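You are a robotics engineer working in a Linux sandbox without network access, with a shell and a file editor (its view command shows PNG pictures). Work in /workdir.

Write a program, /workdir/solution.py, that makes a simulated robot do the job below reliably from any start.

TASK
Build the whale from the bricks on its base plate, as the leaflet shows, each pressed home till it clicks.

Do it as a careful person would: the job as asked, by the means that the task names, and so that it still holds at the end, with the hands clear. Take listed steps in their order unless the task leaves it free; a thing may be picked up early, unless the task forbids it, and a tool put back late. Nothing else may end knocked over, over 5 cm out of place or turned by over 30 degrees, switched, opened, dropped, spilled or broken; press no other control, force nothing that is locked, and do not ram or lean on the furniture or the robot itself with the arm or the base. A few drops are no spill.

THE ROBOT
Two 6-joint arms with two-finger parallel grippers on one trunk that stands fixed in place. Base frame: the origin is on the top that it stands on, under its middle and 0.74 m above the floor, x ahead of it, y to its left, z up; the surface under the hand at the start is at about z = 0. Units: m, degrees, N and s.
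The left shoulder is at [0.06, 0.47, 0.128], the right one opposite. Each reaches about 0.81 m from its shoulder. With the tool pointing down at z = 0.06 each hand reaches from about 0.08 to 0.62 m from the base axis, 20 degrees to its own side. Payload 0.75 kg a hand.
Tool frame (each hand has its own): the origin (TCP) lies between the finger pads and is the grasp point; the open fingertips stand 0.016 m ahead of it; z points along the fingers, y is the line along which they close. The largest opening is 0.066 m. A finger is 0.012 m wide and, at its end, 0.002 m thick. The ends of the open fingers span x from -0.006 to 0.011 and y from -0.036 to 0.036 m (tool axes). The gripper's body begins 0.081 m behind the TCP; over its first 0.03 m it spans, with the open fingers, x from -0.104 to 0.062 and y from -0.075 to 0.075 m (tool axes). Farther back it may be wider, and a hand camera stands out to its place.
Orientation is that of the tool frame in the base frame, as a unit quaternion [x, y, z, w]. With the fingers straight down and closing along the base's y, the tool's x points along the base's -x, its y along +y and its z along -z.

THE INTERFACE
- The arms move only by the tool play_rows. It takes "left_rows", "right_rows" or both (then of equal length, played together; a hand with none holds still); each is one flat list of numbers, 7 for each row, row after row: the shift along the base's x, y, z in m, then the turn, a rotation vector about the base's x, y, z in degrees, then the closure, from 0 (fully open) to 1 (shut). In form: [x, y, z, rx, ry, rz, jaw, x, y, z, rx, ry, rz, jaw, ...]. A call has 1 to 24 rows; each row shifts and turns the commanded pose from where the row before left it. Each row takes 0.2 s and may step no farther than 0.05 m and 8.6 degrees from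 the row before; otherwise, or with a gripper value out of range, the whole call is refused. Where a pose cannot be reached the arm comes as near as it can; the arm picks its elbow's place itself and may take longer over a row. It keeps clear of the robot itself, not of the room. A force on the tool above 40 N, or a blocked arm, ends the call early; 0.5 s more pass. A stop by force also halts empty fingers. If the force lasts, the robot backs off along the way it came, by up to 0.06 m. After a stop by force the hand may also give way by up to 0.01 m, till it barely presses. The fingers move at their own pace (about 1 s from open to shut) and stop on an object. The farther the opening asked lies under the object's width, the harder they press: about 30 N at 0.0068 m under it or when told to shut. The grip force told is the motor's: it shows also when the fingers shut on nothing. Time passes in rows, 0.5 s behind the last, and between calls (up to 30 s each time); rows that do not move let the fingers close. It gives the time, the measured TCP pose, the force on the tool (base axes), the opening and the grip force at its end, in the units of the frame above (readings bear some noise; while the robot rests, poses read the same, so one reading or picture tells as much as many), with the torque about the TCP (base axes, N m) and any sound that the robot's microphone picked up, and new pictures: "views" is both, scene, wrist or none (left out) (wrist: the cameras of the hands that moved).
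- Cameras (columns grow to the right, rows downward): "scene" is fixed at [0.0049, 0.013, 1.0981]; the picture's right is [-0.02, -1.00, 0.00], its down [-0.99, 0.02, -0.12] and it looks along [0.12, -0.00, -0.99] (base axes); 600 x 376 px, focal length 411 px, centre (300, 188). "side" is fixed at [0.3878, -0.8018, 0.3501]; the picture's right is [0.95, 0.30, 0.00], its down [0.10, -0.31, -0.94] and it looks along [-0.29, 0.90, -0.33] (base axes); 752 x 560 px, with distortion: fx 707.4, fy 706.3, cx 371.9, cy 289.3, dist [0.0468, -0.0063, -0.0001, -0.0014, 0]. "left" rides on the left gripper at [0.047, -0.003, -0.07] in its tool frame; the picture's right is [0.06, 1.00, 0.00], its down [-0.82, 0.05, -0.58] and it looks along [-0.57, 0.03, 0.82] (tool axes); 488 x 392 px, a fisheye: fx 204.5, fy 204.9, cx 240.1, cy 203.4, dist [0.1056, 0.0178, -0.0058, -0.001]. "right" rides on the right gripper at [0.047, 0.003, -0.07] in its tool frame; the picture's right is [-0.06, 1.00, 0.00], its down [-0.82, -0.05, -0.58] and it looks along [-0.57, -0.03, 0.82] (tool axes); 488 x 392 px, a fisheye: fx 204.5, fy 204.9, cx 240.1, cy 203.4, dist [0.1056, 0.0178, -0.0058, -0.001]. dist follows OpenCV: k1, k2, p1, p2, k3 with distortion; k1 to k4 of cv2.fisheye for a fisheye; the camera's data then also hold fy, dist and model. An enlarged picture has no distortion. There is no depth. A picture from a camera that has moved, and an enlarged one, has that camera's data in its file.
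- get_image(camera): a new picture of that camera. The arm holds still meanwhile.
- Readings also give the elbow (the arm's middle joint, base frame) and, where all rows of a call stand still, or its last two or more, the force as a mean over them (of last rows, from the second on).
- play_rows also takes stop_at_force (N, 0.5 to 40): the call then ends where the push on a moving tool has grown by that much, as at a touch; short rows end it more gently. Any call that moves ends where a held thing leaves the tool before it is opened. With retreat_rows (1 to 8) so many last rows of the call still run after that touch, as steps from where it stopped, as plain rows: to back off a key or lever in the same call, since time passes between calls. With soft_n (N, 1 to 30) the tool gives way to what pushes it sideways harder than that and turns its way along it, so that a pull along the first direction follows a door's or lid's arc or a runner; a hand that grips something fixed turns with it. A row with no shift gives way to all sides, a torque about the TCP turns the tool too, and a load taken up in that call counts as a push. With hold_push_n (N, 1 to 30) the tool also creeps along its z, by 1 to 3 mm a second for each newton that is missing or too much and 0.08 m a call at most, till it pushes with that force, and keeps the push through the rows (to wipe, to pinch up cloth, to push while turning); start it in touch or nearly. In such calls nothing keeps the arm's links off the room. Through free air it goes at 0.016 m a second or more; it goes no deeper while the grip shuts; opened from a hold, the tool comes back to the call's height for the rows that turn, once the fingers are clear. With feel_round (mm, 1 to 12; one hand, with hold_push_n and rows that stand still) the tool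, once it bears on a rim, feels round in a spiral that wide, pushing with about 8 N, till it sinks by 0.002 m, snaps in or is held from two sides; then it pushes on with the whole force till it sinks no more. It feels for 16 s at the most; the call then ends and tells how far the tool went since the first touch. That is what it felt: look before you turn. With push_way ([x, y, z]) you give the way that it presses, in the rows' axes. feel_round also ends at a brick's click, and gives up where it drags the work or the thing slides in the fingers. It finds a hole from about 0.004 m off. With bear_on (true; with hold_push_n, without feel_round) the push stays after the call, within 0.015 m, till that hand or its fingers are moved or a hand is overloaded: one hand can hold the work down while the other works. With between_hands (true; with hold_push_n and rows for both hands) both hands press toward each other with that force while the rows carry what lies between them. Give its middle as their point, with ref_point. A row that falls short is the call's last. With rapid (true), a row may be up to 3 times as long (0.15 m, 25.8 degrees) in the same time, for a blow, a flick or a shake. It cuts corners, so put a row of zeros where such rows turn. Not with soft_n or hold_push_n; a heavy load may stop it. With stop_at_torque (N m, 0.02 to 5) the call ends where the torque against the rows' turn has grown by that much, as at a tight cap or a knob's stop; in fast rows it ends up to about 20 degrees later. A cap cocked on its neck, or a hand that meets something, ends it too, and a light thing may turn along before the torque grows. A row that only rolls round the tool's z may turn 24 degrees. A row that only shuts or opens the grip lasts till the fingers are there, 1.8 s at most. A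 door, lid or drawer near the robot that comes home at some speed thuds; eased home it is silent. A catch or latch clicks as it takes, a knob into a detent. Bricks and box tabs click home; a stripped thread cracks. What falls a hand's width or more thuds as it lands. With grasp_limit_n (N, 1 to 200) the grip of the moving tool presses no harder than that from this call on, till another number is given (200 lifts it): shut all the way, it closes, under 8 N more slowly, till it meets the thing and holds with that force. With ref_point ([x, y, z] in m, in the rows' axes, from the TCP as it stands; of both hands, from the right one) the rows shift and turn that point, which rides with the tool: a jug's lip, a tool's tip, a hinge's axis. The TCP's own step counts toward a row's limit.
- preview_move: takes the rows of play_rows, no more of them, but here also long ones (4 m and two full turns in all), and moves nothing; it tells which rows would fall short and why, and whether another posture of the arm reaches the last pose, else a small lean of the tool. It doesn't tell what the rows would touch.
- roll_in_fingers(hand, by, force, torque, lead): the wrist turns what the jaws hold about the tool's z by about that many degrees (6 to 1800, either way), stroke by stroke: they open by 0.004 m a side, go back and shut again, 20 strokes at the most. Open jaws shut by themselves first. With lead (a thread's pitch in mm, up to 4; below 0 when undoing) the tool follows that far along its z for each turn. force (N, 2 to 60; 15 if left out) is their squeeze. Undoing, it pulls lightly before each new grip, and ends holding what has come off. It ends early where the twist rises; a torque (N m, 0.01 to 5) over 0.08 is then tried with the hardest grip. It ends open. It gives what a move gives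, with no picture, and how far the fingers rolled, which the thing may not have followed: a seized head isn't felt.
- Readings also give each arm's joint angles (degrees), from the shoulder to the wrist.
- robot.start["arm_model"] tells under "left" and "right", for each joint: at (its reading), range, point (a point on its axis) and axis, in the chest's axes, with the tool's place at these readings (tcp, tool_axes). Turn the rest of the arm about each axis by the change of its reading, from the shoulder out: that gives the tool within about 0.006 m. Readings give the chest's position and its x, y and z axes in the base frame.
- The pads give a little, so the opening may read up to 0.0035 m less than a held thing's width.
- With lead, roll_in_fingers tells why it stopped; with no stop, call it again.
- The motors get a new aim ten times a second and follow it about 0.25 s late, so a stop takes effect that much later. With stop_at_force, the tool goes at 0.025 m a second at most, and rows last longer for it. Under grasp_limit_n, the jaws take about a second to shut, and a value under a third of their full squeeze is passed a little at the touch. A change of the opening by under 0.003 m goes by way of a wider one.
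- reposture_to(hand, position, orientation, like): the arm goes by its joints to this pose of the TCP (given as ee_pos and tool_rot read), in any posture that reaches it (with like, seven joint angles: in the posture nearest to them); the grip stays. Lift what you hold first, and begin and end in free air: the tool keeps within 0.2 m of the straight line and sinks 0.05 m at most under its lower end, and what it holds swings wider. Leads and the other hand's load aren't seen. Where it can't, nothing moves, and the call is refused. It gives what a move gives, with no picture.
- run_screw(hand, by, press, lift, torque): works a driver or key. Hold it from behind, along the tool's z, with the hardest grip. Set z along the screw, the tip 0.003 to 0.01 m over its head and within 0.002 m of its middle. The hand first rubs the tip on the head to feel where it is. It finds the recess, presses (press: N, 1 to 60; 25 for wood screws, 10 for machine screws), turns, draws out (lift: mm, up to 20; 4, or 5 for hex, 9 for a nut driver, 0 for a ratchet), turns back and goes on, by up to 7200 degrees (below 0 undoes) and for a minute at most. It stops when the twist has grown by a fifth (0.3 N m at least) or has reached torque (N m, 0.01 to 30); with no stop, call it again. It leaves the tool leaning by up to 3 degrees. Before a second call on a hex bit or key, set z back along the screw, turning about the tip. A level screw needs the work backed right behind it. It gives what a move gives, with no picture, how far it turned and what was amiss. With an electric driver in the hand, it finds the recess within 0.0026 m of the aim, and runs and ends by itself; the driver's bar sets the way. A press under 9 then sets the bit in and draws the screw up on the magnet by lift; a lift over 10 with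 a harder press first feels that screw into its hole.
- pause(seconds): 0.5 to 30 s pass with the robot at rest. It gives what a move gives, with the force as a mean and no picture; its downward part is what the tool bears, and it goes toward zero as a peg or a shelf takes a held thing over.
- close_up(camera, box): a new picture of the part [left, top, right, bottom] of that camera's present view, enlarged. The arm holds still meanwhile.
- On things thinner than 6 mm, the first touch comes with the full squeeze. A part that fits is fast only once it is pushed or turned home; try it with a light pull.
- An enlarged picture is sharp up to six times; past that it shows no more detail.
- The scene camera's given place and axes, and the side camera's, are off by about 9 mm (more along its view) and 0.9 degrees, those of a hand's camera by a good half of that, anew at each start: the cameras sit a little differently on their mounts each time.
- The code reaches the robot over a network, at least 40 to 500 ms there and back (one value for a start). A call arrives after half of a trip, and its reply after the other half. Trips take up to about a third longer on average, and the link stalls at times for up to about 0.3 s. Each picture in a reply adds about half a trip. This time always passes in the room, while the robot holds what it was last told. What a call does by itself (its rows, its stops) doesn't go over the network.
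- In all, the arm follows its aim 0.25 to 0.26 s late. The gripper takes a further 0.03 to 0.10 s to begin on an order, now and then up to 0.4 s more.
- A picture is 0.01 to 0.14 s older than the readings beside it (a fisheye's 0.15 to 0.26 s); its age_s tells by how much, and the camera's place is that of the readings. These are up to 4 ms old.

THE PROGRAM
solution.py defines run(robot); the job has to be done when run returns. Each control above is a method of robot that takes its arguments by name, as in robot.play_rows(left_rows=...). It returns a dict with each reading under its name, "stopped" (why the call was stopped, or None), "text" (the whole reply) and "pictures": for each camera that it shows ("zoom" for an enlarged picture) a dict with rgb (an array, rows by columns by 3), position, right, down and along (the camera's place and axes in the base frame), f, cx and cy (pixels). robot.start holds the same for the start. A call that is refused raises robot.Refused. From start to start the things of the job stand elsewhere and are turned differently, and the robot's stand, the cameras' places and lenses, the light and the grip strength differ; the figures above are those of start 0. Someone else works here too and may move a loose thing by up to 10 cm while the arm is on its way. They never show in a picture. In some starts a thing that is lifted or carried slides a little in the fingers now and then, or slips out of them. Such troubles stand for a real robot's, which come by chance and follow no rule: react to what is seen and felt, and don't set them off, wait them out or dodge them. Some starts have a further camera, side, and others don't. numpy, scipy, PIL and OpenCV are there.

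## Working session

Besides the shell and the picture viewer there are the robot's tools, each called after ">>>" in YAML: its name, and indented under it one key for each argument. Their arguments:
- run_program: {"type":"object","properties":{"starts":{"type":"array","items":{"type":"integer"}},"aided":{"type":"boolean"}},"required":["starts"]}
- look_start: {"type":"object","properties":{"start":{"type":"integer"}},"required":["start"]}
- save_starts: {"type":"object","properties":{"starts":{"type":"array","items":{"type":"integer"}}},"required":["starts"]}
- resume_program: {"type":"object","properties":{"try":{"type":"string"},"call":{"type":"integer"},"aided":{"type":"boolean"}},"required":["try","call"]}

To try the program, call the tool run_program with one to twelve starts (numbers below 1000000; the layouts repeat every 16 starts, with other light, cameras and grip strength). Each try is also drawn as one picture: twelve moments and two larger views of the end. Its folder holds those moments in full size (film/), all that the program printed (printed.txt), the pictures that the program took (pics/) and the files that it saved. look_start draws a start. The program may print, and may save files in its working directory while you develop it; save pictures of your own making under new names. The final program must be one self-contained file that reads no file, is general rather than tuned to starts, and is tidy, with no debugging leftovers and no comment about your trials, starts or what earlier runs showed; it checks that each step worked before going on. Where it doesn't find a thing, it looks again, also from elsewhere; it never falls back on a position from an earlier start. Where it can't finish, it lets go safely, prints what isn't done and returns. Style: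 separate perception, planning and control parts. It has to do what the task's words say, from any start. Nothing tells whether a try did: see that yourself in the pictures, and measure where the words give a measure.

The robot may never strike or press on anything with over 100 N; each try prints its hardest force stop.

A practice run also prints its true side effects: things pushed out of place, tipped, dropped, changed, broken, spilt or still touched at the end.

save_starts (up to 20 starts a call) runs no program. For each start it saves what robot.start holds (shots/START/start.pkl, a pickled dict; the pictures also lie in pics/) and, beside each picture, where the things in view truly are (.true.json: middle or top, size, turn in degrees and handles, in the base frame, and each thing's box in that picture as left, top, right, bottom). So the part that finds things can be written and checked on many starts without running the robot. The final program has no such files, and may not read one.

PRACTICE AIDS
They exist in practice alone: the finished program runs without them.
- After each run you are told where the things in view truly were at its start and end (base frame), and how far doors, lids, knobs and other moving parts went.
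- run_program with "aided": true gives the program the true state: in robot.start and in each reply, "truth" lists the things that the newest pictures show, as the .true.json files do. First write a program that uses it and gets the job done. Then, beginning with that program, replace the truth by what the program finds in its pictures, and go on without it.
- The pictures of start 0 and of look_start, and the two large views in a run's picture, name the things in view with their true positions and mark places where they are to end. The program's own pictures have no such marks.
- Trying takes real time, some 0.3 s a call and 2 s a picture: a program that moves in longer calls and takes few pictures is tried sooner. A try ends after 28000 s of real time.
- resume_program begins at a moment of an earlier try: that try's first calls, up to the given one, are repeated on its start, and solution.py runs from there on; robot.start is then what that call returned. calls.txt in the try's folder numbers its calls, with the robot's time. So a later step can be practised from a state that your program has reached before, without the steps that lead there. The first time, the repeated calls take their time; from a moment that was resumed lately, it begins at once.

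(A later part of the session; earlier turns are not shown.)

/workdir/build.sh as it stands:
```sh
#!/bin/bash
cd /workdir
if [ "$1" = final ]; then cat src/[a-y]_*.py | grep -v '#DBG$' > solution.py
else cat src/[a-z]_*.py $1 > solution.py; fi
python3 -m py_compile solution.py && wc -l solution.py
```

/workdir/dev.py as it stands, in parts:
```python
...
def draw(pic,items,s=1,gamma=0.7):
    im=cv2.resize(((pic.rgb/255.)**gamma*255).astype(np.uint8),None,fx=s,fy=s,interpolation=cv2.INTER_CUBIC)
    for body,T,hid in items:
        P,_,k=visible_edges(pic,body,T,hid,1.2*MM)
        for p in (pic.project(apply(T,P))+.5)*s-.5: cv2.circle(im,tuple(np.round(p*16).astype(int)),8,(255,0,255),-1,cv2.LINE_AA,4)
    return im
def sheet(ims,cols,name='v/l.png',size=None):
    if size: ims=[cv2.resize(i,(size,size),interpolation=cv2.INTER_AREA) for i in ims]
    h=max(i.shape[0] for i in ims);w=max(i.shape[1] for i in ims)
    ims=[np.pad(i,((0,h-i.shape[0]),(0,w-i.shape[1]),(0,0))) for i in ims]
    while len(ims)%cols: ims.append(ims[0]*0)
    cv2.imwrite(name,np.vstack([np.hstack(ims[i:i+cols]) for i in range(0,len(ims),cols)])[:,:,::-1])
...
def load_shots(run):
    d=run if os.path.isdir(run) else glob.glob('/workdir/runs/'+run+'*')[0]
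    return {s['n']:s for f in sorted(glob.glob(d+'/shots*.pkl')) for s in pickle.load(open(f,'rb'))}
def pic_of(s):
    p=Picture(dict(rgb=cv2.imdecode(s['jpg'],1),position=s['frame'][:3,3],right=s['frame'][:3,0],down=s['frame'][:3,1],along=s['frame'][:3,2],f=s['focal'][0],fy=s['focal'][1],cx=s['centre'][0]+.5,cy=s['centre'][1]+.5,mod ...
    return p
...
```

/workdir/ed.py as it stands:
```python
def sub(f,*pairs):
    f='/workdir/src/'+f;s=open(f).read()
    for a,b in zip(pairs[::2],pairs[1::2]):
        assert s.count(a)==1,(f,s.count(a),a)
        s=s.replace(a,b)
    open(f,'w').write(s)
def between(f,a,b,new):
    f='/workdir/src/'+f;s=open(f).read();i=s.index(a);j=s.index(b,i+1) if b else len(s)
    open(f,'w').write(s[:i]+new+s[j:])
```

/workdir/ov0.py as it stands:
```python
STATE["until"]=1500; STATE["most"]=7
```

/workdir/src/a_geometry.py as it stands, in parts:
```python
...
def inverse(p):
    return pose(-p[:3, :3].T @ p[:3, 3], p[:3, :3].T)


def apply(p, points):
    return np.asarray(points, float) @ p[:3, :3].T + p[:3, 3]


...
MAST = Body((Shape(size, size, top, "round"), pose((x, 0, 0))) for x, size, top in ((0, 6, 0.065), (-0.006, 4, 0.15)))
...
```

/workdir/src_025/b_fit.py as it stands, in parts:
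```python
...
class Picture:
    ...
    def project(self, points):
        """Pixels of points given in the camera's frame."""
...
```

```bash
cd /workdir && export OMP_NUM_THREADS=1; cat > t41.py <<'E'
from dev import *
S=load_shots('028_start69');ims=[]
s=S[72];p=pic_of(s);c=p.project(apply(inverse(p.frame),np.array([[.05,0,0]])))[0].astype(int)
im=draw(p,[(MAST,inverse(p.frame),None)]);ims.append(im[max(c[1]-200,0):c[1]+200,c[0]-200:c[0]+200])
for n in (50,70):
    p=pic_of(S[n]);ims.append(draw(p,[(MAST,inverse(p.frame),None)]))
sheet(ims,3)
E
python3 t41.py; sed -n '/^class Ground/,/^def attitudes/p' src/d_scan.py; cat /tmp/t11.txt
```

```text
class Ground:
    """A picture laid out on the table's plane, with its cells sorted into bare, green and other."""

    CELL = 1.25 * MM

    def __init__(self, picture, hidden=None, area=WORK_AREA):
        self.picture, self.eye = picture, picture.frame[:3, 3]
        x, y = (np.arange(low, high, self.CELL) for low, high in np.transpose(area))
        self.points = np.dstack([*np.meshgrid(x, y), np.full((len(y), len(x)), GROUND_LEVEL)])
        seen = apply(inverse(picture.frame), self.points)
        pixels = picture.project(seen)
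        self.visible = picture.contains(pixels) & (seen[..., 2] > 0)
        if hidden is not None:
            coarse = self.visible[::3, ::3].copy()
            coarse[coarse] = ~hidden(seen[::3, ::3][coarse])
            self.visible &= np.repeat(np.repeat(coarse, 3, 0), 3, 1)[:len(y), :len(x)]
        tone = np.log(cv2.GaussianBlur(sample(picture.rgb, pixels).astype(np.float32), (0, 0), 1.0) + 6)
        tints = np.dstack([tone[..., 0] - tone[..., 1], tone[..., 2] - tone[..., 1], tone.mean(2)])
        tan = self.visible & (np.abs(tints[..., 0] - 0.22) < 0.25) & (np.abs(tints[..., 1] + 0.42) < 0.28)
        self.tints = tints - (np.median(tints[tan], 0) if tan.any() else (0.13, -0.3, 4.7))
        red, blue, light = np.moveaxis(self.tints, 2, 0)
        self.green = self.visible & (red < -0.17) & (blue < -0.1)
        cool = blue - 0.5 * red
        shadows = self.visible & ~self.green & (light < -0.25) & (cool < 0.3)
        if shadows.sum() > 300:
            cool = cool + np.clip(np.median(cool[shadows] / -light[shadows]), 0, 0.3) * np.clip(light, -0.8, 0)
        self.close = close = self.eye[2] < 0.6
        neutral = cool > (0.18 if close else 0.15)
        self.other = self.visible & ((neutral & (light > (-1.7 if close else -0.7)))
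                                     | (blue - red > 0.95) | ((red > 0.2) & (blue > 0.08)))
        self.glare = (light > 0.15) & (cool > -0.5)
        self.bare = self.visible & ~self.other & ~neutral & (light > (-1.7 if close else -1.2))

    def around(self, patch, margin=40):
        """The piece of the ground round a patch, and the patch in it."""
        x, y, width, height = cv2.boundingRect(patch.astype(np.uint8))
        window = np.s_[max(y - margin, 0):y + height + margin, max(x - margin, 0):x + width + margin]
        piece = copy.copy(self)
        for name in ("points", "visible", "tints", "green", "other", "glare", "bare"):
            setattr(piece, name, getattr(self, name)[window])
        return piece, patch[window]

    def cells(self, points):
        """Where points (base frame) appear on the plane, as columns and rows."""
        rays = points - self.eye
        flat = self.eye[:2] + rays[..., :2] * (GROUND_LEVEL - self.eye[2]) / rays[..., 2:]
        return (flat - self.points[0, 0, :2]) / self.CELL

    def at(self, mask, points):
        """The mask's value where each point appears; False outside the piece of ground."""
        columns, rows = np.round(self.cells(points)).astype(int).T
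        inside = (columns >= 0) & (columns < mask.shape[1]) & (rows >= 0) & (rows < mask.shape[0])
        return inside & mask[rows * inside, columns * inside]

    def shows_bare(self, point):
        """Whether the picture shows that nothing lies at that point."""
        column, row = np.round(self.cells(point)).astype(int)
        window = self.bare[max(row - 6, 0):max(row + 7, 0), max(column - 6, 0):max(column + 7, 0)]
        return window.sum() > 0.9 * 13 ** 2

    def shows_all(self, patch):
        return self.visible[grown(patch, 3)].mean() > 0.97

    def silhouette(self, body, place):
        corners = apply(place, body.corners())
        hull = cv2.convexHull(np.round(self.cells(np.r_[corners, corners + (0, 0, STUD_H / 2)])).astype(np.int32))
        return cv2.fillConvexPoly(np.zeros(self.visible.shape, np.uint8), hull, 1) > 0

    def patches(self, mask):
        """The connected pieces of a mask, without specks and threads."""
        mask = (mask & self.visible).astype(np.uint8)
        mask = cv2.morphologyEx(mask, cv2.MORPH_CLOSE, np.ones((3, 3), np.uint8))
        mask = cv2.morphologyEx(mask, cv2.MORPH_OPEN, np.ones((7, 7), np.uint8))
        count, labels, stats, _ = cv2.connectedComponentsWithStats(mask)
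        return [labels == k for k in range(1, count) if stats[k, cv2.CC_STAT_AREA] * self.CELL ** 2 > LEAST_PATCH]

    def middle(self, patch, height):
        """The point at that height which is seen in the middle of the patch."""
        ray = self.points[patch].mean(0) - self.eye
        return self.eye + ray * (height - self.eye[2]) / ray[2]


def fit_standing(picture, body, place, level, reach, yaws, hidden=None, cell=0.8 * MM):
    """Best fit of a body that stands upright near `place` (base frame). The fit's pose is in the camera's frame."""
    start = inverse(picture.frame) @ place
    firm, loose = (information_of((10 * MM, 10 * MM, height), (tilt, tilt, 10 * DEG), start[:3, :3])
                   for height, tilt in ((0.5 * MM, 0.1 * DEG), (3 * MM, 1.0 * DEG)))
    rough = max((fit_edges(picture, body, found, firm, hidden, widths=(1.0, 0.5))
                 for _, found in search_edges(picture, body, start, level, reach, yaws, hidden=hidden, cell=cell)),
                key=lambda fit: fit.score)
    return fit_edges(picture, body, rough.pose, loose, hidden, widths=(0.5, 0.3, 0.15))


def fit_near(picture, kind, guesses, hidden, steady=False):
    """Fit a part that should be at the first of the poses (camera frame); if it isn't, search round each in turn.

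    Of a part that is not likely to have moved (`steady`), a fit has to match the better the farther off it lies.
    """
    def merit(fit):
        off = difference(fit.pose, guesses[0])
        return fit.score - steady * min(np.linalg.norm(off[:3]) / (80 * MM) + np.linalg.norm(off[3:]) / (170 * DEG), 0.15)

    spread, tight = information_of(8 * MM, 5 * DEG), information_of(0.5 * MM, 0.8 * DEG)
    fits = [fit_edges(picture, kind.body, guesses[0], spread, hidden)]
    if steady:
        fits.append(fit_edges(picture, kind.body, guesses[0], tight, hidden, widths=(0.6, 0.3, 0.15)))
    for guess in guesses:
        if max(fit.score for fit in fits) < (0.6 if guess is guesses[0] else 0.52):
            found = search_edges(picture, kind.body, guess, kind.shape.height, 12 * MM, np.arange(-9, 10, 3) * DEG,
                                 (-4 * MM, 0, 4 * MM), hidden)
            fits += [fit_edges(picture, kind.body, place, spread, hidden) for _, place in found]
    return max(fits, key=merit)


def upright(place, z=None):
    return flat_pose(place[0, 3], place[1, 3], place[2, 3] if z is None else z, yaw_of(place))


def find_board(picture):
    """The board's pose, with its y pointing away from the robot, and the score of the match."""
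    place = flat_pose(*WORK_AREA.mean(0), 0, -np.pi / 2)
    for cell, reach, turn, step in ((4 * MM, 0.2, 30, 1.0), (1.2 * MM, 0.012, 1.2, 0.2)):
        score, found = search_edges(picture, Board(), inverse(picture.frame) @ place, Board.RIM_TOP, reach,
                                    np.arange(-turn, turn + step / 2, step) * DEG, cell=cell, keep=1)[0]
        place = picture.frame @ found
    return place, score


def floor_at(board, point):
    inside = (np.abs(apply(inverse(board), point)[:2]) < Board.HALF).all()
    return Board.FLOOR if inside else 0.0


def behind(board, point):
    """Whether the point lies beyond the board, where the leaflet stands."""
    along, across, _ = apply(inverse(board), point)
    return across > Board.HALF[1] + 10 * MM and abs(along) < 0.28


def fit_rim(picture, board, hidden):
    """The board's pose, shifted onto the pieces of its rim that a hand camera shows."""
    place = inverse(picture.frame) @ board
    points, tangents, _ = visible_edges(picture, Board(), place, hidden, 2 * MM)
    near = np.linalg.norm(apply(place, points), axis=1) < 0.22
    offsets, shift = np.arange(-16, 16.1, 0.5) * MM, np.zeros(3)
    for axis in (0, 1):
        across = near & (np.abs(tangents[:, axis]) < 0.5)
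        if across.sum() < 60:
            continue
        seen = apply(place, points[across] + offsets[:, None, None] * np.eye(3)[axis])
        pixels = picture.project(seen)
        normals = unit(picture.project(seen + 1e-4 * place[:3, 1 - axis]) - pixels) @ [[0, 1], [-1, 0]]
        gx, gy = (sample(g.mean(2), pixels) for g in picture.gradients(2.0))
        strength = np.abs(gx * normals[..., 0] + gy * normals[..., 1]) - np.abs(gx * normals[..., 1] - gy * normals[..., 0])
        scores = (np.sqrt(np.clip(strength, 0, 0.1) / 0.1) * picture.contains(pixels)).mean(1)
        if scores.max() > 0.45:
            shift[axis] = offsets[scores.argmax()]
    return board @ pose(shift)


def green_match(ground, body, place):
    """How well the green in the picture agrees with what would show of the base plate at that place (0 to 1)."""
    base, *parts = (ground.silhouette(single(shape), place @ seat) for shape, seat in body.members)
    expected = base & ~np.any(parts, 0) & ground.visible & (ground.green | ~ground.glare)
    return (expected & ground.green).sum() / max((expected | ground.green).sum(), 1)


def fit_to_green(ground, body, place, hidden):
    """Fit the grid of green studs near `place`, then choose the stud at which outline and colour agree best."""
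    picture, back = ground.picture, inverse(ground.picture.frame)
    ground = ground.around(np.linalg.norm((ground.points - place[:3, 3])[..., :2], axis=2) < 0.17, 0)[0]
    green = grown(ground.green, 4)

    def not_green(points):
        return ~ground.at(green, apply(picture.frame, points))

    def match(at):
        return green_match(ground, body, picture.frame @ at)

    def apart(one, other):
        return np.linalg.norm(difference(one, other)[:3]) > PITCH / 2

    start = back @ place
    spread = information_of(5 * MM, np.array([1, 1, 2] if ground.close else [0.3, 0.3, 2]) * DEG, start[:3, :3])
    grids = search_edges(picture, BASE_PLATE.body, start, PLATE_H + STUD_H / 2, 9 * MM, np.arange(-6, 7, 1.5) * DEG,
                         (-3 * MM, 0, 3 * MM), not_green, MM, keep=3)
    steps = [pose((i * PITCH, j * PITCH, 0)) for i in range(-4, 5) for j in range(-3, 4)]
    best = max(steps, key=lambda step: match(grids[0][1] @ step))
    starts = [start] + [max((grid @ best @ step for step in steps if np.abs(step[:3, 3]).max() < 1.5 * PITCH), key=match)
                        for _, grid in grids]
    fits = [fit_edges(picture, body, at, spread, hidden, widths=(1.5, 0.7, 0.3), spacing=1.8) for at in starts]
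    grid = max(fits, key=lambda fit: fit.score).pose
    if ground.close and max(fit.score for fit in fits) < 0.55:
        tilted = [grid @ pose(rotation=rot(4 * DEG * axis)) for axis in circle(6)[0]]
        fits += [fit_edges(picture, body, at, spread, hidden, widths=(1.5, 0.7, 0.3), spacing=1.8) for at in tilted]
        grid = max(fits, key=lambda fit: fit.score).pose
    starts = sorted((grid @ step for step in steps), key=match)[-2:]
    fits += [fit_edges(picture, body, at, spread, hidden, widths=(0.7, 0.3), spacing=1.8) for at in starts]
    merits = np.array([fit.score + 0.1 * fit.kind_scores[0] + 2 * match(fit.pose) - 0.03 * apart(fit.pose, start)
                       for fit in fits])
    best = fits[merits.argmax()]
    best.rivalled = any(apart(fit.pose, best.pose) and merit > merits.max() - 0.08 for fit, merit in zip(fits, merits))
    best.score -= max(0.7 - match(best.pose), 0)
    return best


def find_assembly(ground, body, last, hidden=None):
    """Look for the base plate where it was last, and then wherever the picture is green."""
    best = Fit(np.eye(4)) if last is None else fit_to_green(ground, body, last, hidden)
    heading = 0.0 if last is None else yaw_of(last)
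    green = cv2.morphologyEx(ground.green.astype(np.uint8), cv2.MORPH_CLOSE, np.ones((41, 41), np.uint8))
    for patch in sorted(ground.patches(green > 0), key=np.sum)[:-3:-1]:
        if best.score < FAIR_FIT and patch.sum() * ground.CELL ** 2 > np.prod(BASE_PLATE.shape.half):
            middle, sides, angle = cv2.minAreaRect(ground.points[patch][:, :2].astype(np.float32))
            yaw = (angle + 90 * (sides[0] < sides[1])) * DEG
            for turn in (0, np.pi / 2):
                place = flat_pose(*middle, Board.FLOOR, heading + wrap(yaw + turn - heading, np.pi))
                best = max(best, fit_to_green(ground, body, place, hidden), key=lambda fit: fit.score)
    return best


def grown(mask, cells):
    return cv2.dilate(mask.astype(np.uint8), np.ones((2 * cells + 1,) * 2, np.uint8)) > 0


class Sighting:
    """A loose part as it was seen: for each kind that it may be, a score and a pose."""

    SURE, CLEAR = 1.1, 1.45

    def __init__(self, middle, tint, guesses):
        self.tint, self.guesses = tint, guesses
        self.kind = max(guesses, key=lambda kind: guesses[kind][0], default=None)
        self.score, self.pose = guesses[self.kind] if guesses else (0.0, pose(middle))
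        self.known = self.score > self.SURE
        self.whole, self.inspected = True, False

    def distance(self, point):
        return np.linalg.norm(self.pose[:2, 3] - point[:2])

    def doubt(self, kind):
        """How unlikely it is that this is a part of the given kind."""
        if self.inspected:
            return 0.0 if self.known and self.kind is kind else np.inf
        if self.known and self.whole:
            return self.score - self.guesses.get(kind, (0.0,))[0]
        return 0.15 + 0.1 * colour_distance(self.tint, kind.colour)


def try_kind(ground, patch, kind, place, reach, board, hidden):
    """Fit one kind of part to a patch. The score sums how well edges, silhouette, studs, colour and height agree."""
    shape = kind.shape
    yaws = np.arange(0, shape.symmetry - 1e-3, min(12 * DEG, 3.5 * MM / shape.half[0]))
    fit = fit_standing(ground.picture, kind.body, place, shape.height, reach, yaws, hidden, (0.9 if ground.close else 1.2) * MM)
    place = ground.picture.frame @ fit.pose
    outline = ground.silhouette(kind.body, place) & ground.visible
    both = outline & patch
    if not both.any():
        return 0.0, place
    overlap = 0.7 * both.sum() / patch.sum() + 0.3 - 1.5 * (outline & ~grown(patch, 1)).sum() / outline.sum()
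    studs = 0.08 * len(shape.studs) * (fit.kind_scores[1] - 0.35)
    tints = ground.tints[both]
    richness = tints[:, 1] - tints[:, 0] if "blue" in kind.colour else np.ones(len(tints))
    off_colour = colour_distance(np.median(tints[richness >= np.percentile(richness, 60)], 0), kind.colour)
    washed_out = max((1.1 if kind.colour == "blue" else 0.0) - np.percentile(richness, 95), 0)
    off_height = (place[2, 3] - floor_at(board, place[:3, 3])) / (2 * MM + 0.02 * np.linalg.norm(fit.pose[:3, 3]))
    doubts = 0.03 * min(off_colour, 4) ** 2 + washed_out + 0.08 * min(abs(off_height), 3) ** 2
    return fit.score + overlap + studs - doubts, place


def identify(ground, patch, board, hidden):
    """Try the kinds that are as large as the patch; if none fits well, smaller ones, for parts may touch."""
    floor = floor_at(board, ground.middle(patch, GROUND_LEVEL))
    coloured = {colour: (colour_distance(ground.tints[patch][::7], colour) < 3).mean() for colour in COLOURS}
    guesses = {}
    for least, most, reach in ((0.62, 1.45, 8 * MM), (1.45, 6, 35 * MM)) if ground.shows_all(patch) else ((0.4, 6, 35 * MM),):
        for kind in LOOSE_KINDS:
            place = pose(np.r_[ground.middle(patch, floor + 0.6 * kind.shape.height)[:2], floor])
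            share = patch.sum() / max(ground.silhouette(kind.body, place).sum(), 1)
            if least <= share < most and share * coloured[kind.colour] > 0.4 * min(least, 1):
                guesses[kind] = try_kind(ground, patch, kind, place, reach, board, hidden)
        if any(score > Sighting.CLEAR for score, _ in guesses.values()):
            break
    sighting = Sighting(ground.middle(patch, GROUND_LEVEL), np.median(ground.tints[patch], 0), guesses)
    if sighting.known:
        patch = patch & grown(ground.silhouette(sighting.kind.body, sighting.pose), 13)
    sighting.whole = ground.shows_all(patch)
    return sighting


def find_parts(ground, board, hidden=None, wanted=lambda point, whole: True):
    """Sightings of the loose parts in the picture; a patch that fits no kind counts only if it lies by itself."""
    sightings = []
    patches = [ground.around(patch) for patch in ground.patches(ground.other)]
    while patches:
        piece, patch = patches.pop()
        middle = piece.middle(patch, GROUND_LEVEL)
        border = grown(patch, 6) & ~grown(patch, 2) & piece.visible
        apart = piece.bare[border].sum() / max(border.sum(), 1)
        area = patch.sum() * piece.CELL ** 2
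        if area > 0.009 or behind(board, middle) or apart < 0.55 or not wanted(middle, piece.shows_all(patch)):
            continue
        sighting = identify(piece, patch, board, hidden)
        if sighting.known:
            taken = grown(piece.silhouette(sighting.kind.body, sighting.pose), 4)
            patches += [(piece, rest) for rest in piece.patches(patch & ~taken)]
        if sighting.known or (apart > 0.9 and area < 0.005 and sighting.whole):
            sightings.append(sighting)
    return sightings


def attitudes(shape, tilt):
```

View /workdir/v/l.png

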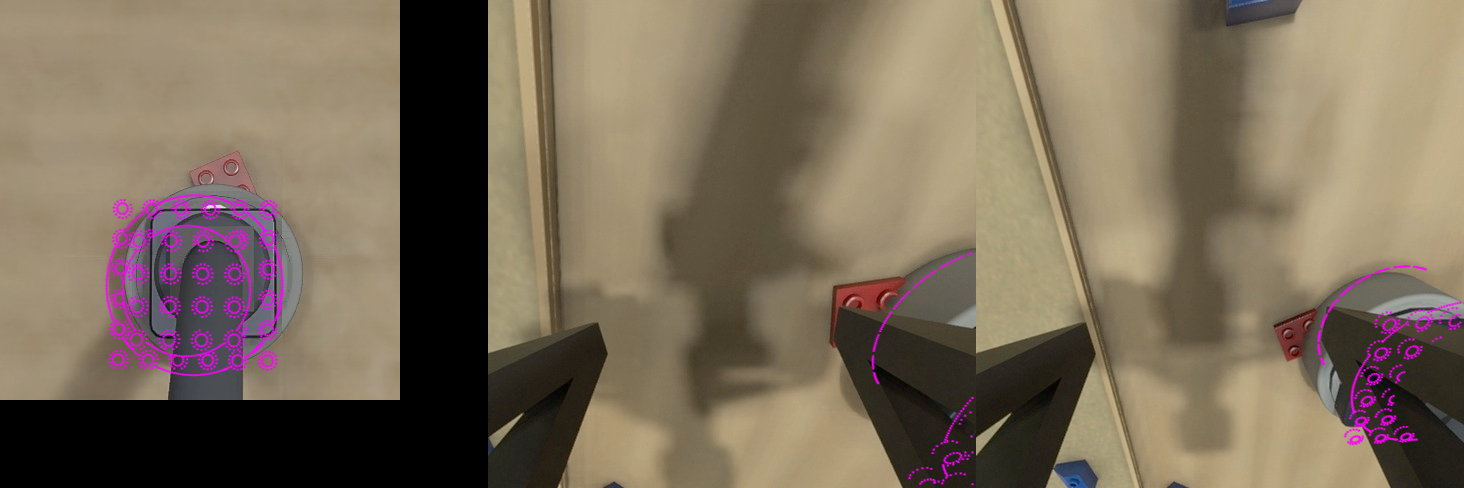

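```bash
cd /workdir && sleep 45; cat /tmp/t11.txt | cut -c1-200; ./build.sh ov0.py
```

```text
 0 n12 0.9:0.1 L>! L R L R R L>! R> L L L L t4
 1 n12 0.8:0.1 L> L> R L> R R R R L> R L>! R t6
 2 n12 2.2:0.7 L L R L L(4.6) R L>! R L L L R t4
 3 n12 1.0:0.1 L L R L R R L>! L L L>! L R t5
 4 n12 0.5:0.1 L L L L R R L R L L L R t2
 5 n12 0.4:0.1 L> L> R R R R L> R L> L> L> R t8
 6 n12 0.9:0.3 L> L R R(2.8) R R>! L R L L> L>! R t5
 7 n12 0.7:0.1 L L> R L> L R L> R L> L> L R(4.3) t7
 8 n12 0.5:0.1 L L R L R R L R L L> L R t3
 9 n12 2.8:1.2 L L R> L R> R> L R> L L L R> t6
10 n12 1.1:0.1 L L L L R> R>! L R> L L L R> t6
11 n12 4.3:1.3 L> L R L>! L> R L R> L L> L> R t7
12 n12 1.6:0.5 L L L L> L R> L R L> L L R> t5
13 n12 0.8:0.1 L> L> R L> R R L> R R L> L> R t7
14 n12 25.8:[-21.21 -21.21   0.  ]0.7 L> L> R L> R R L> R L> R L> R t9
15 n12 0.8:0.1 L L R> L R>(3.0) L L R> L R> L L t5
2586 solution.py
```

>>> run_program:
  starts: [69,79,67,68,71,72,63,61,58,53,80,81]

```text
start 69: the program ran to its end; ended at 987 s after 469 calls; force stops 0; side effects: none; picture: runs/029_start69/film.png
truly, at the start (base frame, m): light green base plate middle [0.374, -0.121, 0.013], turned 57.0 degrees; white two-by-four brick middle [0.394, 0.16, 0.02], turned -1.0 degrees; white two-by-three brick middle [0.36, 0.279, 0.02], turned -117.0 degrees; grey two-by-six building plate middle [0.162, -0.348, 0.005], turned -118.0 degrees; red two-by-two building plate middle [0.136, 0.002, 0.005], turned 106.0 degrees; blue two-by-four building plate middle [0.247, 0.067, 0.013], turned -2.0 degrees; blue two-by-four brick middle [0.353, -0.399, 0.02], turned 159.0 degrees; blue two-by-two sloped brick middle [0.164, 0.189, 0.012], turned 52.0 degrees; blue two-by-two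 brick middle [0.092, -0.181, 0.012], turned 95.0 degrees; grey two-by-four building plate middle [0.235, 0.396, 0.005], turned 166.0 degrees; blue two-by-two sloped brick middle [0.26, 0.136, 0.02], turned 10.0 degrees; light blue round brick middle [0.33, 0.048, 0.02], turned -90.0 degrees; white round plate middle [0.283, -0.333, 0.013], turned -141.0 degrees
truly, at the end (base frame, m): light green base plate middle [0.37, -0.126, 0.013], turned 57.0 degrees; white two-by-four brick middle [0.387, -0.099, 0.026], turned -123.0 degrees; white two-by-three brick middle [0.357, -0.146, 0.026], turned -123.0 degrees; grey two-by-six building plate middle [0.378, -0.112, 0.039], turned 147.0 degrees; red two-by-two building plate middle [0.396, -0.085, 0.039], turned 57.0 degrees; blue two-by-four building plate middle [0.352, -0.152, 0.039], turned 57.0 degrees; blue two-by-four brick middle [0.387, -0.099, 0.052], turned -123.0 degrees; blue two-by-two sloped brick middle [0.361, -0.139, 0.052], turned -123.0 degrees; blue two-by-two brick middle [0.344, -0.166, 0.052], turned 57.0 degrees; grey two-by-four building plate middle [0.343, -0.166, 0.065], turned -33.0 degrees; blue two-by-two sloped brick middle [0.396, -0.085, 0.071], turned 57.0 degrees; light blue round brick middle [0.378, -0.112, 0.071], turned -33.0 degrees; white round plate middle [0.378, -0.112, 0.084], turned -123.0 degrees
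Setback: the fingers don't get down beside the blue sloped brick
Setback: the fingers don't get down beside the blue sloped brick
Setback: the fingers don't get down beside the blue sloped brick
Setback: the fingers don't get down beside the blue sloped brick
The whale is built.
clock 986.7

start 79: the program ran to its end; ended at 711 s after 379 calls; force stops 0; side effects: none; picture: runs/029_start79/film.png
truly, at the start (base frame, m): light green base plate middle [0.273, 0.112, 0.013], turned -98.0 degrees; white two-by-four brick middle [0.364, 0.24, 0.02], turned 175.0 degrees; white two-by-three brick middle [0.394, 0.104, 0.02], turned 86.0 degrees; grey two-by-six building plate middle [0.264, -0.211, 0.013], turned 12.0 degrees; red two-by-two building plate middle [0.175, -0.097, 0.013], turned -54.0 degrees; blue two-by-four building plate middle [0.032, 0.169, 0.005], turned 117.0 degrees; blue two-by-four brick middle [0.18, -0.005, 0.02], turned 91.0 degrees; blue two-by-two sloped brick middle [0.326, 0.554, 0.012], turned 57.0 degrees; blue two-by-two brick middle [0.231, -0.287, 0.02], turned 36.0 degrees; grey two-by-four building plate middle [0.239, 0.244, 0.013], turned 17.0 degrees; blue two-by-two sloped brick middle [0.312, -0.054, 0.02], turned -27.0 degrees; light blue round brick middle [0.183, 0.316, 0.02], turned -168.0 degrees; white round plate middle [0.24, -0.042, 0.013], turned -178.0 degrees; building board middle [0.284, 0.069, 0.007], turned -90.0 degrees; whale leaflet middle [0.539, 0.069, 0.133], turned -91.0 degrees
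truly, at the end (base frame, m): light green base plate middle [0.274, 0.114, 0.013], turned -98.0 degrees; white two-by-four brick middle [0.27, 0.082, 0.026], turned -98.0 degrees; white two-by-three brick middle [0.278, 0.138, 0.026], turned 82.0 degrees; grey two-by-six building plate middle [0.272, 0.098, 0.039], turned 172.0 degrees; red two-by-two building plate middle [0.268, 0.066, 0.039], turned -98.0 degrees; blue two-by-four building plate middle [0.279, 0.145, 0.039], turned 82.0 degrees; blue two-by-four brick middle [0.27, 0.082, 0.052], turned 82.0 degrees; blue two-by-two sloped brick middle [0.277, 0.13, 0.052], turned 82.0 degrees; blue two-by-two brick middle [0.281, 0.161, 0.052], turned 82.0 degrees; grey two-by-four building plate middle [0.281, 0.161, 0.064], turned -8.0 degrees; blue two-by-two sloped brick middle [0.268, 0.066, 0.071], turned -98.0 degrees; light blue round brick middle [0.272, 0.098, 0.071], turned 172.0 degrees; white round plate middle [0.272, 0.098, 0.084], turned 172.0 degrees
The whale is built.
clock 711.4

start 67: the program ran to its end; ended at 790 s after 378 calls; force stops 0; side effects: none; picture: runs/029_start67/film.png
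truly, at the start (base frame, m): light green base plate middle [0.281, 0.034, 0.013], turned 165.0 degrees; white two-by-four brick middle [0.331, 0.247, 0.02], turned -128.0 degrees; white two-by-three brick middle [0.217, 0.252, 0.02], turned -81.0 degrees; grey two-by-six building plate middle [0.192, -0.204, 0.013], turned -83.0 degrees; red two-by-two building plate middle [0.202, -0.107, 0.013], turned -108.0 degrees; blue two-by-four building plate middle [0.275, 0.167, 0.013], turned -26.0 degrees; blue two-by-four brick middle [0.302, -0.084, 0.02], turned -81.0 degrees; blue two-by-two sloped brick middle [0.393, 0.339, 0.02], turned 162.0 degrees; blue two-by-two brick middle [0.342, 0.147, 0.02], turned 3.0 degrees; grey two-by-four building plate middle [-0.005, 0.174, 0.005], turned 119.0 degrees; blue two-by-two sloped brick middle [0.223, 0.535, 0.012], turned -113.0 degrees; light blue round brick middle [0.193, 0.188, 0.02], turned -98.0 degrees; white round plate middle [0.365, -0.23, 0.013], turned -63.0 degrees; building board middle [0.285, 0.07, 0.007], turned -90.0 degrees; whale leaflet middle [0.546, 0.051, 0.133], turned -91.0 degrees
truly, at the end (base frame, m): light green base plate middle [0.281, 0.033, 0.013], turned 164.0 degrees; white two-by-four brick middle [0.312, 0.024, 0.026], turned -16.0 degrees; white two-by-three brick middle [0.258, 0.04, 0.026], turned -16.0 degrees; grey two-by-six building plate middle [0.297, 0.029, 0.039], turned -106.0 degrees; red two-by-two building plate middle [0.327, 0.02, 0.039], turned 164.0 degrees; blue two-by-four building plate middle [0.251, 0.042, 0.039], turned -16.0 degrees; blue two-by-four brick middle [0.312, 0.024, 0.052], turned -16.0 degrees; blue two-by-two sloped brick middle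 [0.266, 0.038, 0.052], turned 163.0 degrees; blue two-by-two brick middle [0.235, 0.047, 0.052], turned 74.0 degrees; grey two-by-four building plate middle [0.235, 0.047, 0.064], turned 74.0 degrees; blue two-by-two sloped brick middle [0.327, 0.02, 0.071], turned -17.0 degrees; light blue round brick middle [0.297, 0.029, 0.071], turned -16.0 degrees; white round plate middle [0.297, 0.029, 0.084], turned 73.0 degrees
The whale is built.
clock 790.0

start 68: the program ran to its end; ended at 591 s after 312 calls; force stops 0; side effects: none; picture: runs/029_start68/film.png
truly, at the start (base frame, m): light green base plate middle [0.228, -0.015, 0.013], turned 100.0 degrees; white two-by-four brick middle [0.329, 0.316, 0.02], turned -124.0 degrees; white two-by-three brick middle [0.229, 0.295, 0.02], turned -163.0 degrees; grey two-by-six building plate middle [0.364, 0.001, 0.013], turned 100.0 degrees; red two-by-two building plate middle [0.223, -0.335, 0.013], turned -36.0 degrees; blue two-by-four building plate middle [0.012, 0.188, 0.005], turned 126.0 degrees; blue two-by-four brick middle [0.274, -0.185, 0.02], turned -120.0 degrees; blue two-by-two sloped brick middle [0.268, 0.496, 0.012], turned -74.0 degrees; blue two-by-two brick middle [0.199, -0.14, 0.02], turned -24.0 degrees; grey two-by-four building plate middle [0.382, 0.163, 0.013], turned 123.0 degrees; blue two-by-two sloped brick middle [0.109, 0.084, 0.012], turned 69.0 degrees; light blue round brick middle [0.291, 0.114, 0.02], turned 33.0 degrees; white round plate middle [0.106, -0.079, 0.005], turned 54.0 degrees; building board middle [0.289, 0.003, 0.007], turned -90.0 degrees; whale leaflet middle [0.54, 0.043, 0.133], turned -90.0 degrees
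truly, at the end (base frame, m): light green base plate middle [0.229, -0.006, 0.013], turned 100.0 degrees; white two-by-four brick middle [0.223, 0.026, 0.026], turned 100.0 degrees; white two-by-three brick middle [0.233, -0.03, 0.026], turned 100.0 degrees; grey two-by-six building plate middle [0.226, 0.01, 0.039], turned 10.0 degrees; red two-by-two building plate middle [0.22, 0.041, 0.039], turned 10.0 degrees; blue two-by-four building plate middle [0.235, -0.037, 0.039], turned 100.0 degrees; blue two-by-four brick middle [0.223, 0.026, 0.052], turned -80.0 degrees; blue two-by-two sloped brick middle [0.22, 0.041, 0.071], turned 100.0 degrees; blue two-by-two brick middle [0.238, -0.053, 0.052], turned 10.0 degrees; grey two-by-four building plate middle [0.238, -0.053, 0.064], turned 10.0 degrees; blue two-by-two sloped brick middle [0.232, -0.022, 0.052], turned -79.0 degrees; light blue round brick middle [0.226, 0.01, 0.071], turned 10.0 degrees; white round plate middle [0.226, 0.01, 0.084], turned 100.0 degrees
The whale is built.
clock 590.6

start 71: the program ran to its end; ended at 755 s after 372 calls; force stops 0; side effects: none; picture: runs/029_start71/film.png
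truly, at the start (base frame, m): light green base plate middle [0.309, -0.037, 0.013], turned 103.0 degrees; white two-by-four brick middle [0.341, 0.301, 0.02], turned 31.0 degrees; white two-by-three brick middle [0.431, 0.136, 0.02], turned 72.0 degrees; grey two-by-six building plate middle [0.4, -0.283, 0.013], turned 158.0 degrees; red two-by-two building plate middle [0.178, 0.078, 0.005], turned 94.0 degrees; blue two-by-four building plate middle [0.254, 0.105, 0.013], turned -139.0 degrees; blue two-by-four brick middle [0.438, -0.173, 0.02], turned 73.0 degrees; blue two-by-two sloped brick middle [0.375, 0.49, 0.012], turned 42.0 degrees; blue two-by-two brick middle [0.092, -0.106, 0.012], turned -175.0 degrees; grey two-by-four building plate middle [0.027, 0.155, 0.005], turned -143.0 degrees; blue two-by-two sloped brick middle [0.142, 0.209, 0.012], turned -59.0 degrees; light blue round brick middle [0.32, 0.181, 0.02], turned 54.0 degrees; white round plate middle [0.222, -0.326, 0.013], turned 162.0 degrees; building board middle [0.335, 0.02, 0.007], turned -90.0 degrees; whale leaflet middle [0.607, 0.001, 0.133], turned -92.0 degrees
truly, at the end (base frame, m): light green base plate middle [0.307, -0.031, 0.013], turned 104.0 degrees; white two-by-four brick middle [0.299, 0.0, 0.026], turned -76.0 degrees; white two-by-three brick middle [0.313, -0.054, 0.026], turned 104.0 degrees; grey two-by-six building plate middle [0.303, -0.016, 0.039], turned -166.0 degrees; red two-by-two building plate middle [0.295, 0.015, 0.039], turned 14.0 degrees; blue two-by-four building plate middle [0.315, -0.062, 0.039], turned -76.0 degrees; blue two-by-four brick middle [0.299, 0.0, 0.052], turned 104.0 degrees; blue two-by-two sloped brick middle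 [0.295, 0.016, 0.071], turned 104.0 degrees; blue two-by-two brick middle [0.319, -0.078, 0.052], turned -166.0 degrees; grey two-by-four building plate middle [0.319, -0.078, 0.065], turned -166.0 degrees; blue two-by-two sloped brick middle [0.311, -0.047, 0.052], turned -75.0 degrees; light blue round brick middle [0.303, -0.016, 0.071], turned 14.0 degrees; white round plate middle [0.303, -0.016, 0.084], turned -76.0 degrees
The whale is built.
clock 754.4

start 72: the program ran to its end; ended at 750 s after 350 calls; force stops 0; side effects: none; picture: runs/029_start72/film.png
truly, at the start (base frame, m): light green base plate middle [0.273, -0.027, 0.013], turned -103.0 degrees; white two-by-four brick middle [0.354, 0.139, 0.02], turned 173.0 degrees; white two-by-three brick middle [0.155, 0.104, 0.012], turned -118.0 degrees; grey two-by-six building plate middle [0.393, -0.27, 0.013], turned 67.0 degrees; red two-by-two building plate middle [0.412, -0.09, 0.013], turned 180.0 degrees; blue two-by-four building plate middle [0.38, 0.476, 0.005], turned 10.0 degrees; blue two-by-four brick middle [0.421, -0.171, 0.02], turned -28.0 degrees; blue two-by-two sloped brick middle [0.205, 0.465, 0.012], turned -179.0 degrees; blue two-by-two brick middle [0.259, -0.297, 0.02], turned -134.0 degrees; grey two-by-four building plate middle [0.406, 0.24, 0.013], turned -112.0 degrees; blue two-by-two sloped brick middle [0.239, 0.141, 0.02], turned 66.0 degrees; light blue round brick middle [0.145, 0.205, 0.012], turned 96.0 degrees; white round plate middle [0.406, -0.038, 0.013], turned 76.0 degrees; building board middle [0.335, 0.02, 0.007], turned -90.0 degrees; whale leaflet middle [0.612, 0.049, 0.133], turned -90.0 degrees
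truly, at the end (base frame, m): light green base plate middle [0.272, -0.032, 0.013], turned -102.0 degrees; white two-by-four brick middle [0.265, -0.064, 0.026], turned -102.0 degrees; white two-by-three brick middle [0.276, -0.009, 0.026], turned -102.0 degrees; grey two-by-six building plate middle [0.268, -0.048, 0.039], turned -12.0 degrees; red two-by-two building plate middle [0.262, -0.079, 0.039], turned 168.0 degrees; blue two-by-four building plate middle [0.278, -0.001, 0.039], turned -102.0 degrees; blue two-by-four brick middle [0.265, -0.064, 0.052], turned -102.0 degrees; blue two-by-two sloped brick middle [0.262, -0.079, 0.071], turned -102.0 degrees; blue two-by-two brick middle [0.281, 0.015, 0.052], turned -102.0 degrees; grey two-by-four building plate middle [0.281, 0.015, 0.065], turned -12.0 degrees; blue two-by-two sloped brick middle [0.275, -0.017, 0.052], turned 78.0 degrees; light blue round brick middle [0.268, -0.048, 0.071], turned 78.0 degrees; white round plate middle [0.268, -0.048, 0.084], turned 78.0 degrees
The whale is built.
clock 749.8

start 63: the program ran to its end; ended at 696 s after 380 calls; force stops 0; side effects: none; picture: runs/029_start63/film.png
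truly, at the start (base frame, m): light green base plate middle [0.273, 0.112, 0.013], turned -98.0 degrees; white two-by-four brick middle [0.364, 0.24, 0.02], turned 175.0 degrees; white two-by-three brick middle [0.394, 0.104, 0.02], turned 86.0 degrees; grey two-by-six building plate middle [0.264, -0.211, 0.013], turned 12.0 degrees; red two-by-two building plate middle [0.175, -0.097, 0.013], turned -54.0 degrees; blue two-by-four building plate middle [0.032, 0.169, 0.005], turned 117.0 degrees; blue two-by-four brick middle [0.18, -0.005, 0.02], turned 91.0 degrees; blue two-by-two sloped brick middle [0.326, 0.554, 0.012], turned 57.0 degrees; blue two-by-two brick middle [0.231, -0.287, 0.02], turned 36.0 degrees; grey two-by-four building plate middle [0.239, 0.244, 0.013], turned 17.0 degrees; blue two-by-two sloped brick middle [0.312, -0.054, 0.02], turned -27.0 degrees; light blue round brick middle [0.183, 0.316, 0.02], turned -168.0 degrees; white round plate middle [0.24, -0.042, 0.013], turned -178.0 degrees; building board middle [0.284, 0.069, 0.007], turned -90.0 degrees; whale leaflet middle [0.539, 0.069, 0.133], turned -91.0 degrees
truly, at the end (base frame, m): light green base plate middle [0.274, 0.11, 0.013], turned -98.0 degrees; white two-by-four brick middle [0.27, 0.079, 0.026], turned 82.0 degrees; white two-by-three brick middle [0.277, 0.134, 0.026], turned 82.0 degrees; grey two-by-six building plate middle [0.272, 0.095, 0.039], turned 172.0 degrees; red two-by-two building plate middle [0.267, 0.063, 0.039], turned -98.0 degrees; blue two-by-four building plate middle [0.278, 0.142, 0.039], turned 82.0 degrees; blue two-by-four brick middle [0.27, 0.079, 0.052], turned 82.0 degrees; blue two-by-two sloped brick middle [0.276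, 0.126, 0.052], turned 82.0 degrees; blue two-by-two brick middle [0.28, 0.158, 0.052], turned 82.0 degrees; grey two-by-four building plate middle [0.28, 0.158, 0.064], turned -8.0 degrees; blue two-by-two sloped brick middle [0.267, 0.063, 0.071], turned -98.0 degrees; light blue round brick middle [0.272, 0.095, 0.071], turned 172.0 degrees; white round plate middle [0.272, 0.095, 0.084], turned 172.0 degrees
The whale is built.
clock 695.9

start 61: the program ran to its end; ended at 753 s after 416 calls; force stops 0; side effects: none; picture: runs/029_start61/film.png
truly, at the start (base frame, m): light green base plate middle [0.326, -0.146, 0.013], turned 87.0 degrees; white two-by-four brick middle [0.09, 0.16, 0.012], turned 74.0 degrees; white two-by-three brick middle [0.318, 0.274, 0.02], turned -151.0 degrees; grey two-by-six building plate middle [0.124, -0.235, 0.005], turned 104.0 degrees; red two-by-two building plate middle [0.387, -0.349, 0.013], turned -89.0 degrees; blue two-by-four building plate middle [0.382, 0.41, 0.005], turned -109.0 degrees; blue two-by-four brick middle [0.308, -0.41, 0.02], turned -138.0 degrees; blue two-by-two sloped brick middle [0.261, 0.379, 0.012], turned 46.0 degrees; blue two-by-two brick middle [0.228, -0.038, 0.02], turned -88.0 degrees; grey two-by-four building plate middle [0.393, -0.016, 0.013], turned 64.0 degrees; blue two-by-two sloped brick middle [0.306, 0.215, 0.02], turned -100.0 degrees; light blue round brick middle [0.261, 0.136, 0.02], turned 32.0 degrees; white round plate middle [0.231, -0.435, 0.013], turned 79.0 degrees
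truly, at the end (base frame, m): light green base plate middle [0.324, -0.146, 0.013], turned 87.0 degrees; white two-by-four brick middle [0.325, -0.114, 0.026], turned 87.0 degrees; white two-by-three brick middle [0.323, -0.17, 0.026], turned 87.0 degrees; grey two-by-six building plate middle [0.325, -0.13, 0.039], turned -3.0 degrees; red two-by-two building plate middle [0.326, -0.098, 0.039], turned -3.0 degrees; blue two-by-four building plate middle [0.323, -0.178, 0.039], turned 88.0 degrees; blue two-by-four brick middle [0.325, -0.114, 0.052], turned -93.0 degrees; blue two-by-two sloped brick middle [0.323, -0.162, 0.052], turned -92.0 degrees; blue two-by-two brick middle [0.322, -0.194, 0.052], turned -92.0 degrees; grey two-by-four building plate middle [0.322, -0.194, 0.065], turned -2.0 degrees; blue two-by-two sloped brick middle [0.326, -0.098, 0.071], turned 87.0 degrees; light blue round brick middle [0.325, -0.13, 0.071], turned -3.0 degrees; white round plate middle [0.325, -0.13, 0.084], turned 177.0 degrees
The whale is built.
clock 753.4

start 58: the program ran to its end; ended at 878 s after 439 calls; force stops 0; side effects: none; picture: runs/029_start58/film.png
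truly, at the start (base frame, m): light green base plate middle [0.327, 0.107, 0.013], turned -174.0 degrees; white two-by-four brick middle [0.242, 0.02, 0.02], turned -178.0 degrees; white two-by-three brick middle [0.252, 0.466, 0.012], turned -42.0 degrees; grey two-by-six building plate middle [0.272, -0.063, 0.013], turned 3.0 degrees; red two-by-two building plate middle [0.351, -0.045, 0.013], turned -95.0 degrees; blue two-by-four building plate middle [0.357, 0.207, 0.013], turned -28.0 degrees; blue two-by-four brick middle [0.423, -0.267, 0.02], turned 5.0 degrees; blue two-by-two sloped brick middle [0.26, 0.306, 0.02], turned 105.0 degrees; blue two-by-two brick middle [0.353, -0.149, 0.02], turned -123.0 degrees; grey two-by-four building plate middle [0.419, 0.355, 0.013], turned -44.0 degrees; blue two-by-two sloped brick middle [0.385, 0.459, 0.012], turned 149.0 degrees; light blue round brick middle [0.108, 0.129, 0.012], turned 54.0 degrees; white round plate middle [0.304, -0.292, 0.013], turned -1.0 degrees; building board middle [0.339, 0.003, 0.007], turned -91.0 degrees; whale leaflet middle [0.605, 0.018, 0.133], turned -89.0 degrees
truly, at the end (base frame, m): light green base plate middle [0.34, 0.103, 0.013], turned -177.0 degrees; white two-by-four brick middle [0.372, 0.104, 0.026], turned -177.0 degrees; white two-by-three brick middle [0.316, 0.102, 0.026], turned 3.0 degrees; grey two-by-six building plate middle [0.356, 0.104, 0.039], turned 93.0 degrees; red two-by-two building plate middle [0.387, 0.105, 0.039], turned -87.0 degrees; blue two-by-four building plate middle [0.308, 0.101, 0.039], turned 3.0 degrees; blue two-by-four brick middle [0.372, 0.104, 0.052], turned -177.0 degrees; blue two-by-two sloped brick middle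 [0.388, 0.105, 0.071], turned 3.0 degrees; blue two-by-two brick middle [0.291, 0.101, 0.052], turned 3.0 degrees; grey two-by-four building plate middle [0.291, 0.1, 0.064], turned -87.0 degrees; blue two-by-two sloped brick middle [0.324, 0.102, 0.052], turned -177.0 degrees; light blue round brick middle [0.356, 0.103, 0.071], turned 93.0 degrees; white round plate middle [0.355, 0.103, 0.084], turned -177.0 degrees
The whale is built.
clock 877.7

start 53: the program ran to its end; ended at 794 s after 434 calls; force stops 0; side effects: none; picture: runs/029_start53/film.png
truly, at the start (base frame, m): light green base plate middle [0.374, -0.121, 0.013], turned 57.0 degrees; white two-by-four brick middle [0.394, 0.16, 0.02], turned -1.0 degrees; white two-by-three brick middle [0.36, 0.279, 0.02], turned -117.0 degrees; grey two-by-six building plate middle [0.162, -0.348, 0.005], turned -118.0 degrees; red two-by-two building plate middle [0.136, 0.002, 0.005], turned 106.0 degrees; blue two-by-four building plate middle [0.247, 0.067, 0.013], turned -2.0 degrees; blue two-by-four brick middle [0.353, -0.399, 0.02], turned 159.0 degrees; blue two-by-two sloped brick middle [0.164, 0.189, 0.012], turned 51.0 degrees; blue two-by-two brick middle [0.092, -0.181, 0.012], turned 95.0 degrees; grey two-by-four building plate middle [0.235, 0.396, 0.005], turned 166.0 degrees; blue two-by-two sloped brick middle [0.26, 0.136, 0.02], turned 10.0 degrees; light blue round brick middle [0.33, 0.048, 0.02], turned -90.0 degrees; white round plate middle [0.283, -0.333, 0.013], turned -141.0 degrees; building board middle [0.335, -0.08, 0.007], turned -90.0 degrees; whale leaflet middle [0.614, -0.084, 0.133], turned -89.0 degrees
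truly, at the end (base frame, m): light green base plate middle [0.372, -0.12, 0.013], turned 57.0 degrees; white two-by-four brick middle [0.39, -0.093, 0.026], turned -123.0 degrees; white two-by-three brick middle [0.359, -0.14, 0.026], turned -123.0 degrees; grey two-by-six building plate middle [0.381, -0.107, 0.039], turned 147.0 degrees; red two-by-two building plate middle [0.398, -0.08, 0.039], turned 57.0 degrees; blue two-by-four building plate middle [0.355, -0.147, 0.039], turned -123.0 degrees; blue two-by-four brick middle [0.39, -0.093, 0.052], turned -123.0 degrees; blue two-by-two sloped brick middle [0.364, -0.134, 0.052], turned -123.0 degrees; blue two-by-two brick middle [0.346, -0.161, 0.052], turned 57.0 degrees; grey two-by-four building plate middle [0.346, -0.161, 0.065], turned -33.0 degrees; blue two-by-two sloped brick middle [0.398, -0.08, 0.071], turned 57.0 degrees; light blue round brick middle [0.381, -0.107, 0.071], turned -33.0 degrees; white round plate middle [0.381, -0.107, 0.084], turned -123.0 degrees
The whale is built.
clock 793.6

start 80: the program ran to its end; ended at 729 s after 391 calls; force stops 0; side effects: none; picture: runs/029_start80/film.png
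truly, at the start (base frame, m): light green base plate middle [0.243, 0.08, 0.013], turned -110.0 degrees; white two-by-four brick middle [0.048, 0.12, 0.012], turned -106.0 degrees; white two-by-three brick middle [0.362, 0.142, 0.02], turned 29.0 degrees; grey two-by-six building plate middle [0.086, -0.153, 0.005], turned -95.0 degrees; red two-by-two building plate middle [0.339, -0.309, 0.013], turned -118.0 degrees; blue two-by-four building plate middle [-0.009, 0.251, 0.005], turned -97.0 degrees; blue two-by-four brick middle [0.364, -0.056, 0.02], turned 171.0 degrees; blue two-by-two sloped brick middle [0.227, 0.47, 0.012], turned -90.0 degrees; blue two-by-two brick middle [0.184, -0.264, 0.02], turned -56.0 degrees; grey two-by-four building plate middle [0.218, 0.29, 0.013], turned -92.0 degrees; blue two-by-two sloped brick middle [0.374, 0.296, 0.02], turned -88.0 degrees; light blue round brick middle [0.062, 0.198, 0.012], turned -91.0 degrees; white round plate middle [0.118, -0.012, 0.005], turned 130.0 degrees; building board middle [0.285, 0.02, 0.007], turned -90.0 degrees; whale leaflet middle [0.557, 0.018, 0.133], turned -89.0 degrees
truly, at the end (base frame, m): light green base plate middle [0.238, 0.074, 0.013], turned -110.0 degrees; white two-by-four brick middle [0.227, 0.044, 0.026], turned -110.0 degrees; white two-by-three brick middle [0.246, 0.097, 0.026], turned 70.0 degrees; grey two-by-six building plate middle [0.233, 0.059, 0.039], turned -20.0 degrees; red two-by-two building plate middle [0.222, 0.029, 0.039], turned -110.0 degrees; blue two-by-four building plate middle [0.249, 0.104, 0.039], turned -110.0 degrees; blue two-by-four brick middle [0.227, 0.044, 0.052], turned 70.0 degrees; blue two-by-two sloped brick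 middle [0.222, 0.029, 0.071], turned -110.0 degrees; blue two-by-two brick middle [0.254, 0.12, 0.052], turned -20.0 degrees; grey two-by-four building plate middle [0.254, 0.12, 0.065], turned -20.0 degrees; blue two-by-two sloped brick middle [0.243, 0.089, 0.052], turned 70.0 degrees; light blue round brick middle [0.233, 0.059, 0.071], turned -110.0 degrees; white round plate middle [0.233, 0.059, 0.084], turned 160.0 degrees
The whale is built.
clock 728.8

start 81: the program ran to its end; ended at 793 s after 421 calls; force stops 0; side effects: none; picture: runs/029_start81/film.png
truly, at the start (base frame, m): light green base plate middle [0.318, -0.104, 0.013], turned -91.0 degrees; white two-by-four brick middle [0.108, 0.148, 0.012], turned 64.0 degrees; white two-by-three brick middle [0.382, 0.014, 0.02], turned 175.0 degrees; grey two-by-six building plate middle [0.245, -0.34, 0.013], turned -85.0 degrees; red two-by-two building plate middle [0.354, -0.247, 0.013], turned 113.0 degrees; blue two-by-four building plate middle [0.434, 0.115, 0.013], turned 111.0 degrees; blue two-by-four brick middle [0.423, -0.198, 0.02], turned 162.0 degrees; blue two-by-two sloped brick middle [0.321, 0.011, 0.02], turned 176.0 degrees; blue two-by-two brick middle [0.18, -0.046, 0.012], turned 81.0 degrees; grey two-by-four building plate middle [0.376, 0.25, 0.013], turned -5.0 degrees; blue two-by-two sloped brick middle [0.229, -0.204, 0.02], turned 103.0 degrees; light blue round brick middle [0.147, 0.327, 0.012], turned -168.0 degrees; white round plate middle [0.121, -0.288, 0.005], turned -135.0 degrees; building board middle [0.335, -0.1, 0.007], turned -90.0 degrees; whale leaflet middle [0.598, -0.076, 0.133], turned -92.0 degrees
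truly, at the end (base frame, m): light green base plate middle [0.315, -0.097, 0.013], turned -91.0 degrees; white two-by-four brick middle [0.315, -0.065, 0.026], turned 90.0 degrees; white two-by-three brick middle [0.314, -0.121, 0.026], turned 89.0 degrees; grey two-by-six building plate middle [0.315, -0.081, 0.039], turned 179.0 degrees; red two-by-two building plate middle [0.315, -0.049, 0.039], turned 179.0 degrees; blue two-by-four building plate middle [0.314, -0.129, 0.039], turned 90.0 degrees; blue two-by-four brick middle [0.315, -0.065, 0.052], turned 90.0 degrees; blue two-by-two sloped brick middle [0.315, -0.049, 0.071], turned 90.0 degrees; blue two-by-two brick middle [0.314, -0.145, 0.052], turned 180.0 degrees; grey two-by-four building plate middle [0.314, -0.146, 0.064], turned 179.0 degrees; blue two-by-two sloped brick middle [0.314, -0.113, 0.052], turned -90.0 degrees; light blue round brick middle [0.315, -0.081, 0.071], turned 180.0 degrees; white round plate middle [0.315, -0.081, 0.084], turned -91.0 degrees; building board middle [0.335, -0.1, 0.007], turned -90.0 degrees
The whale is built.
clock 793.3
```

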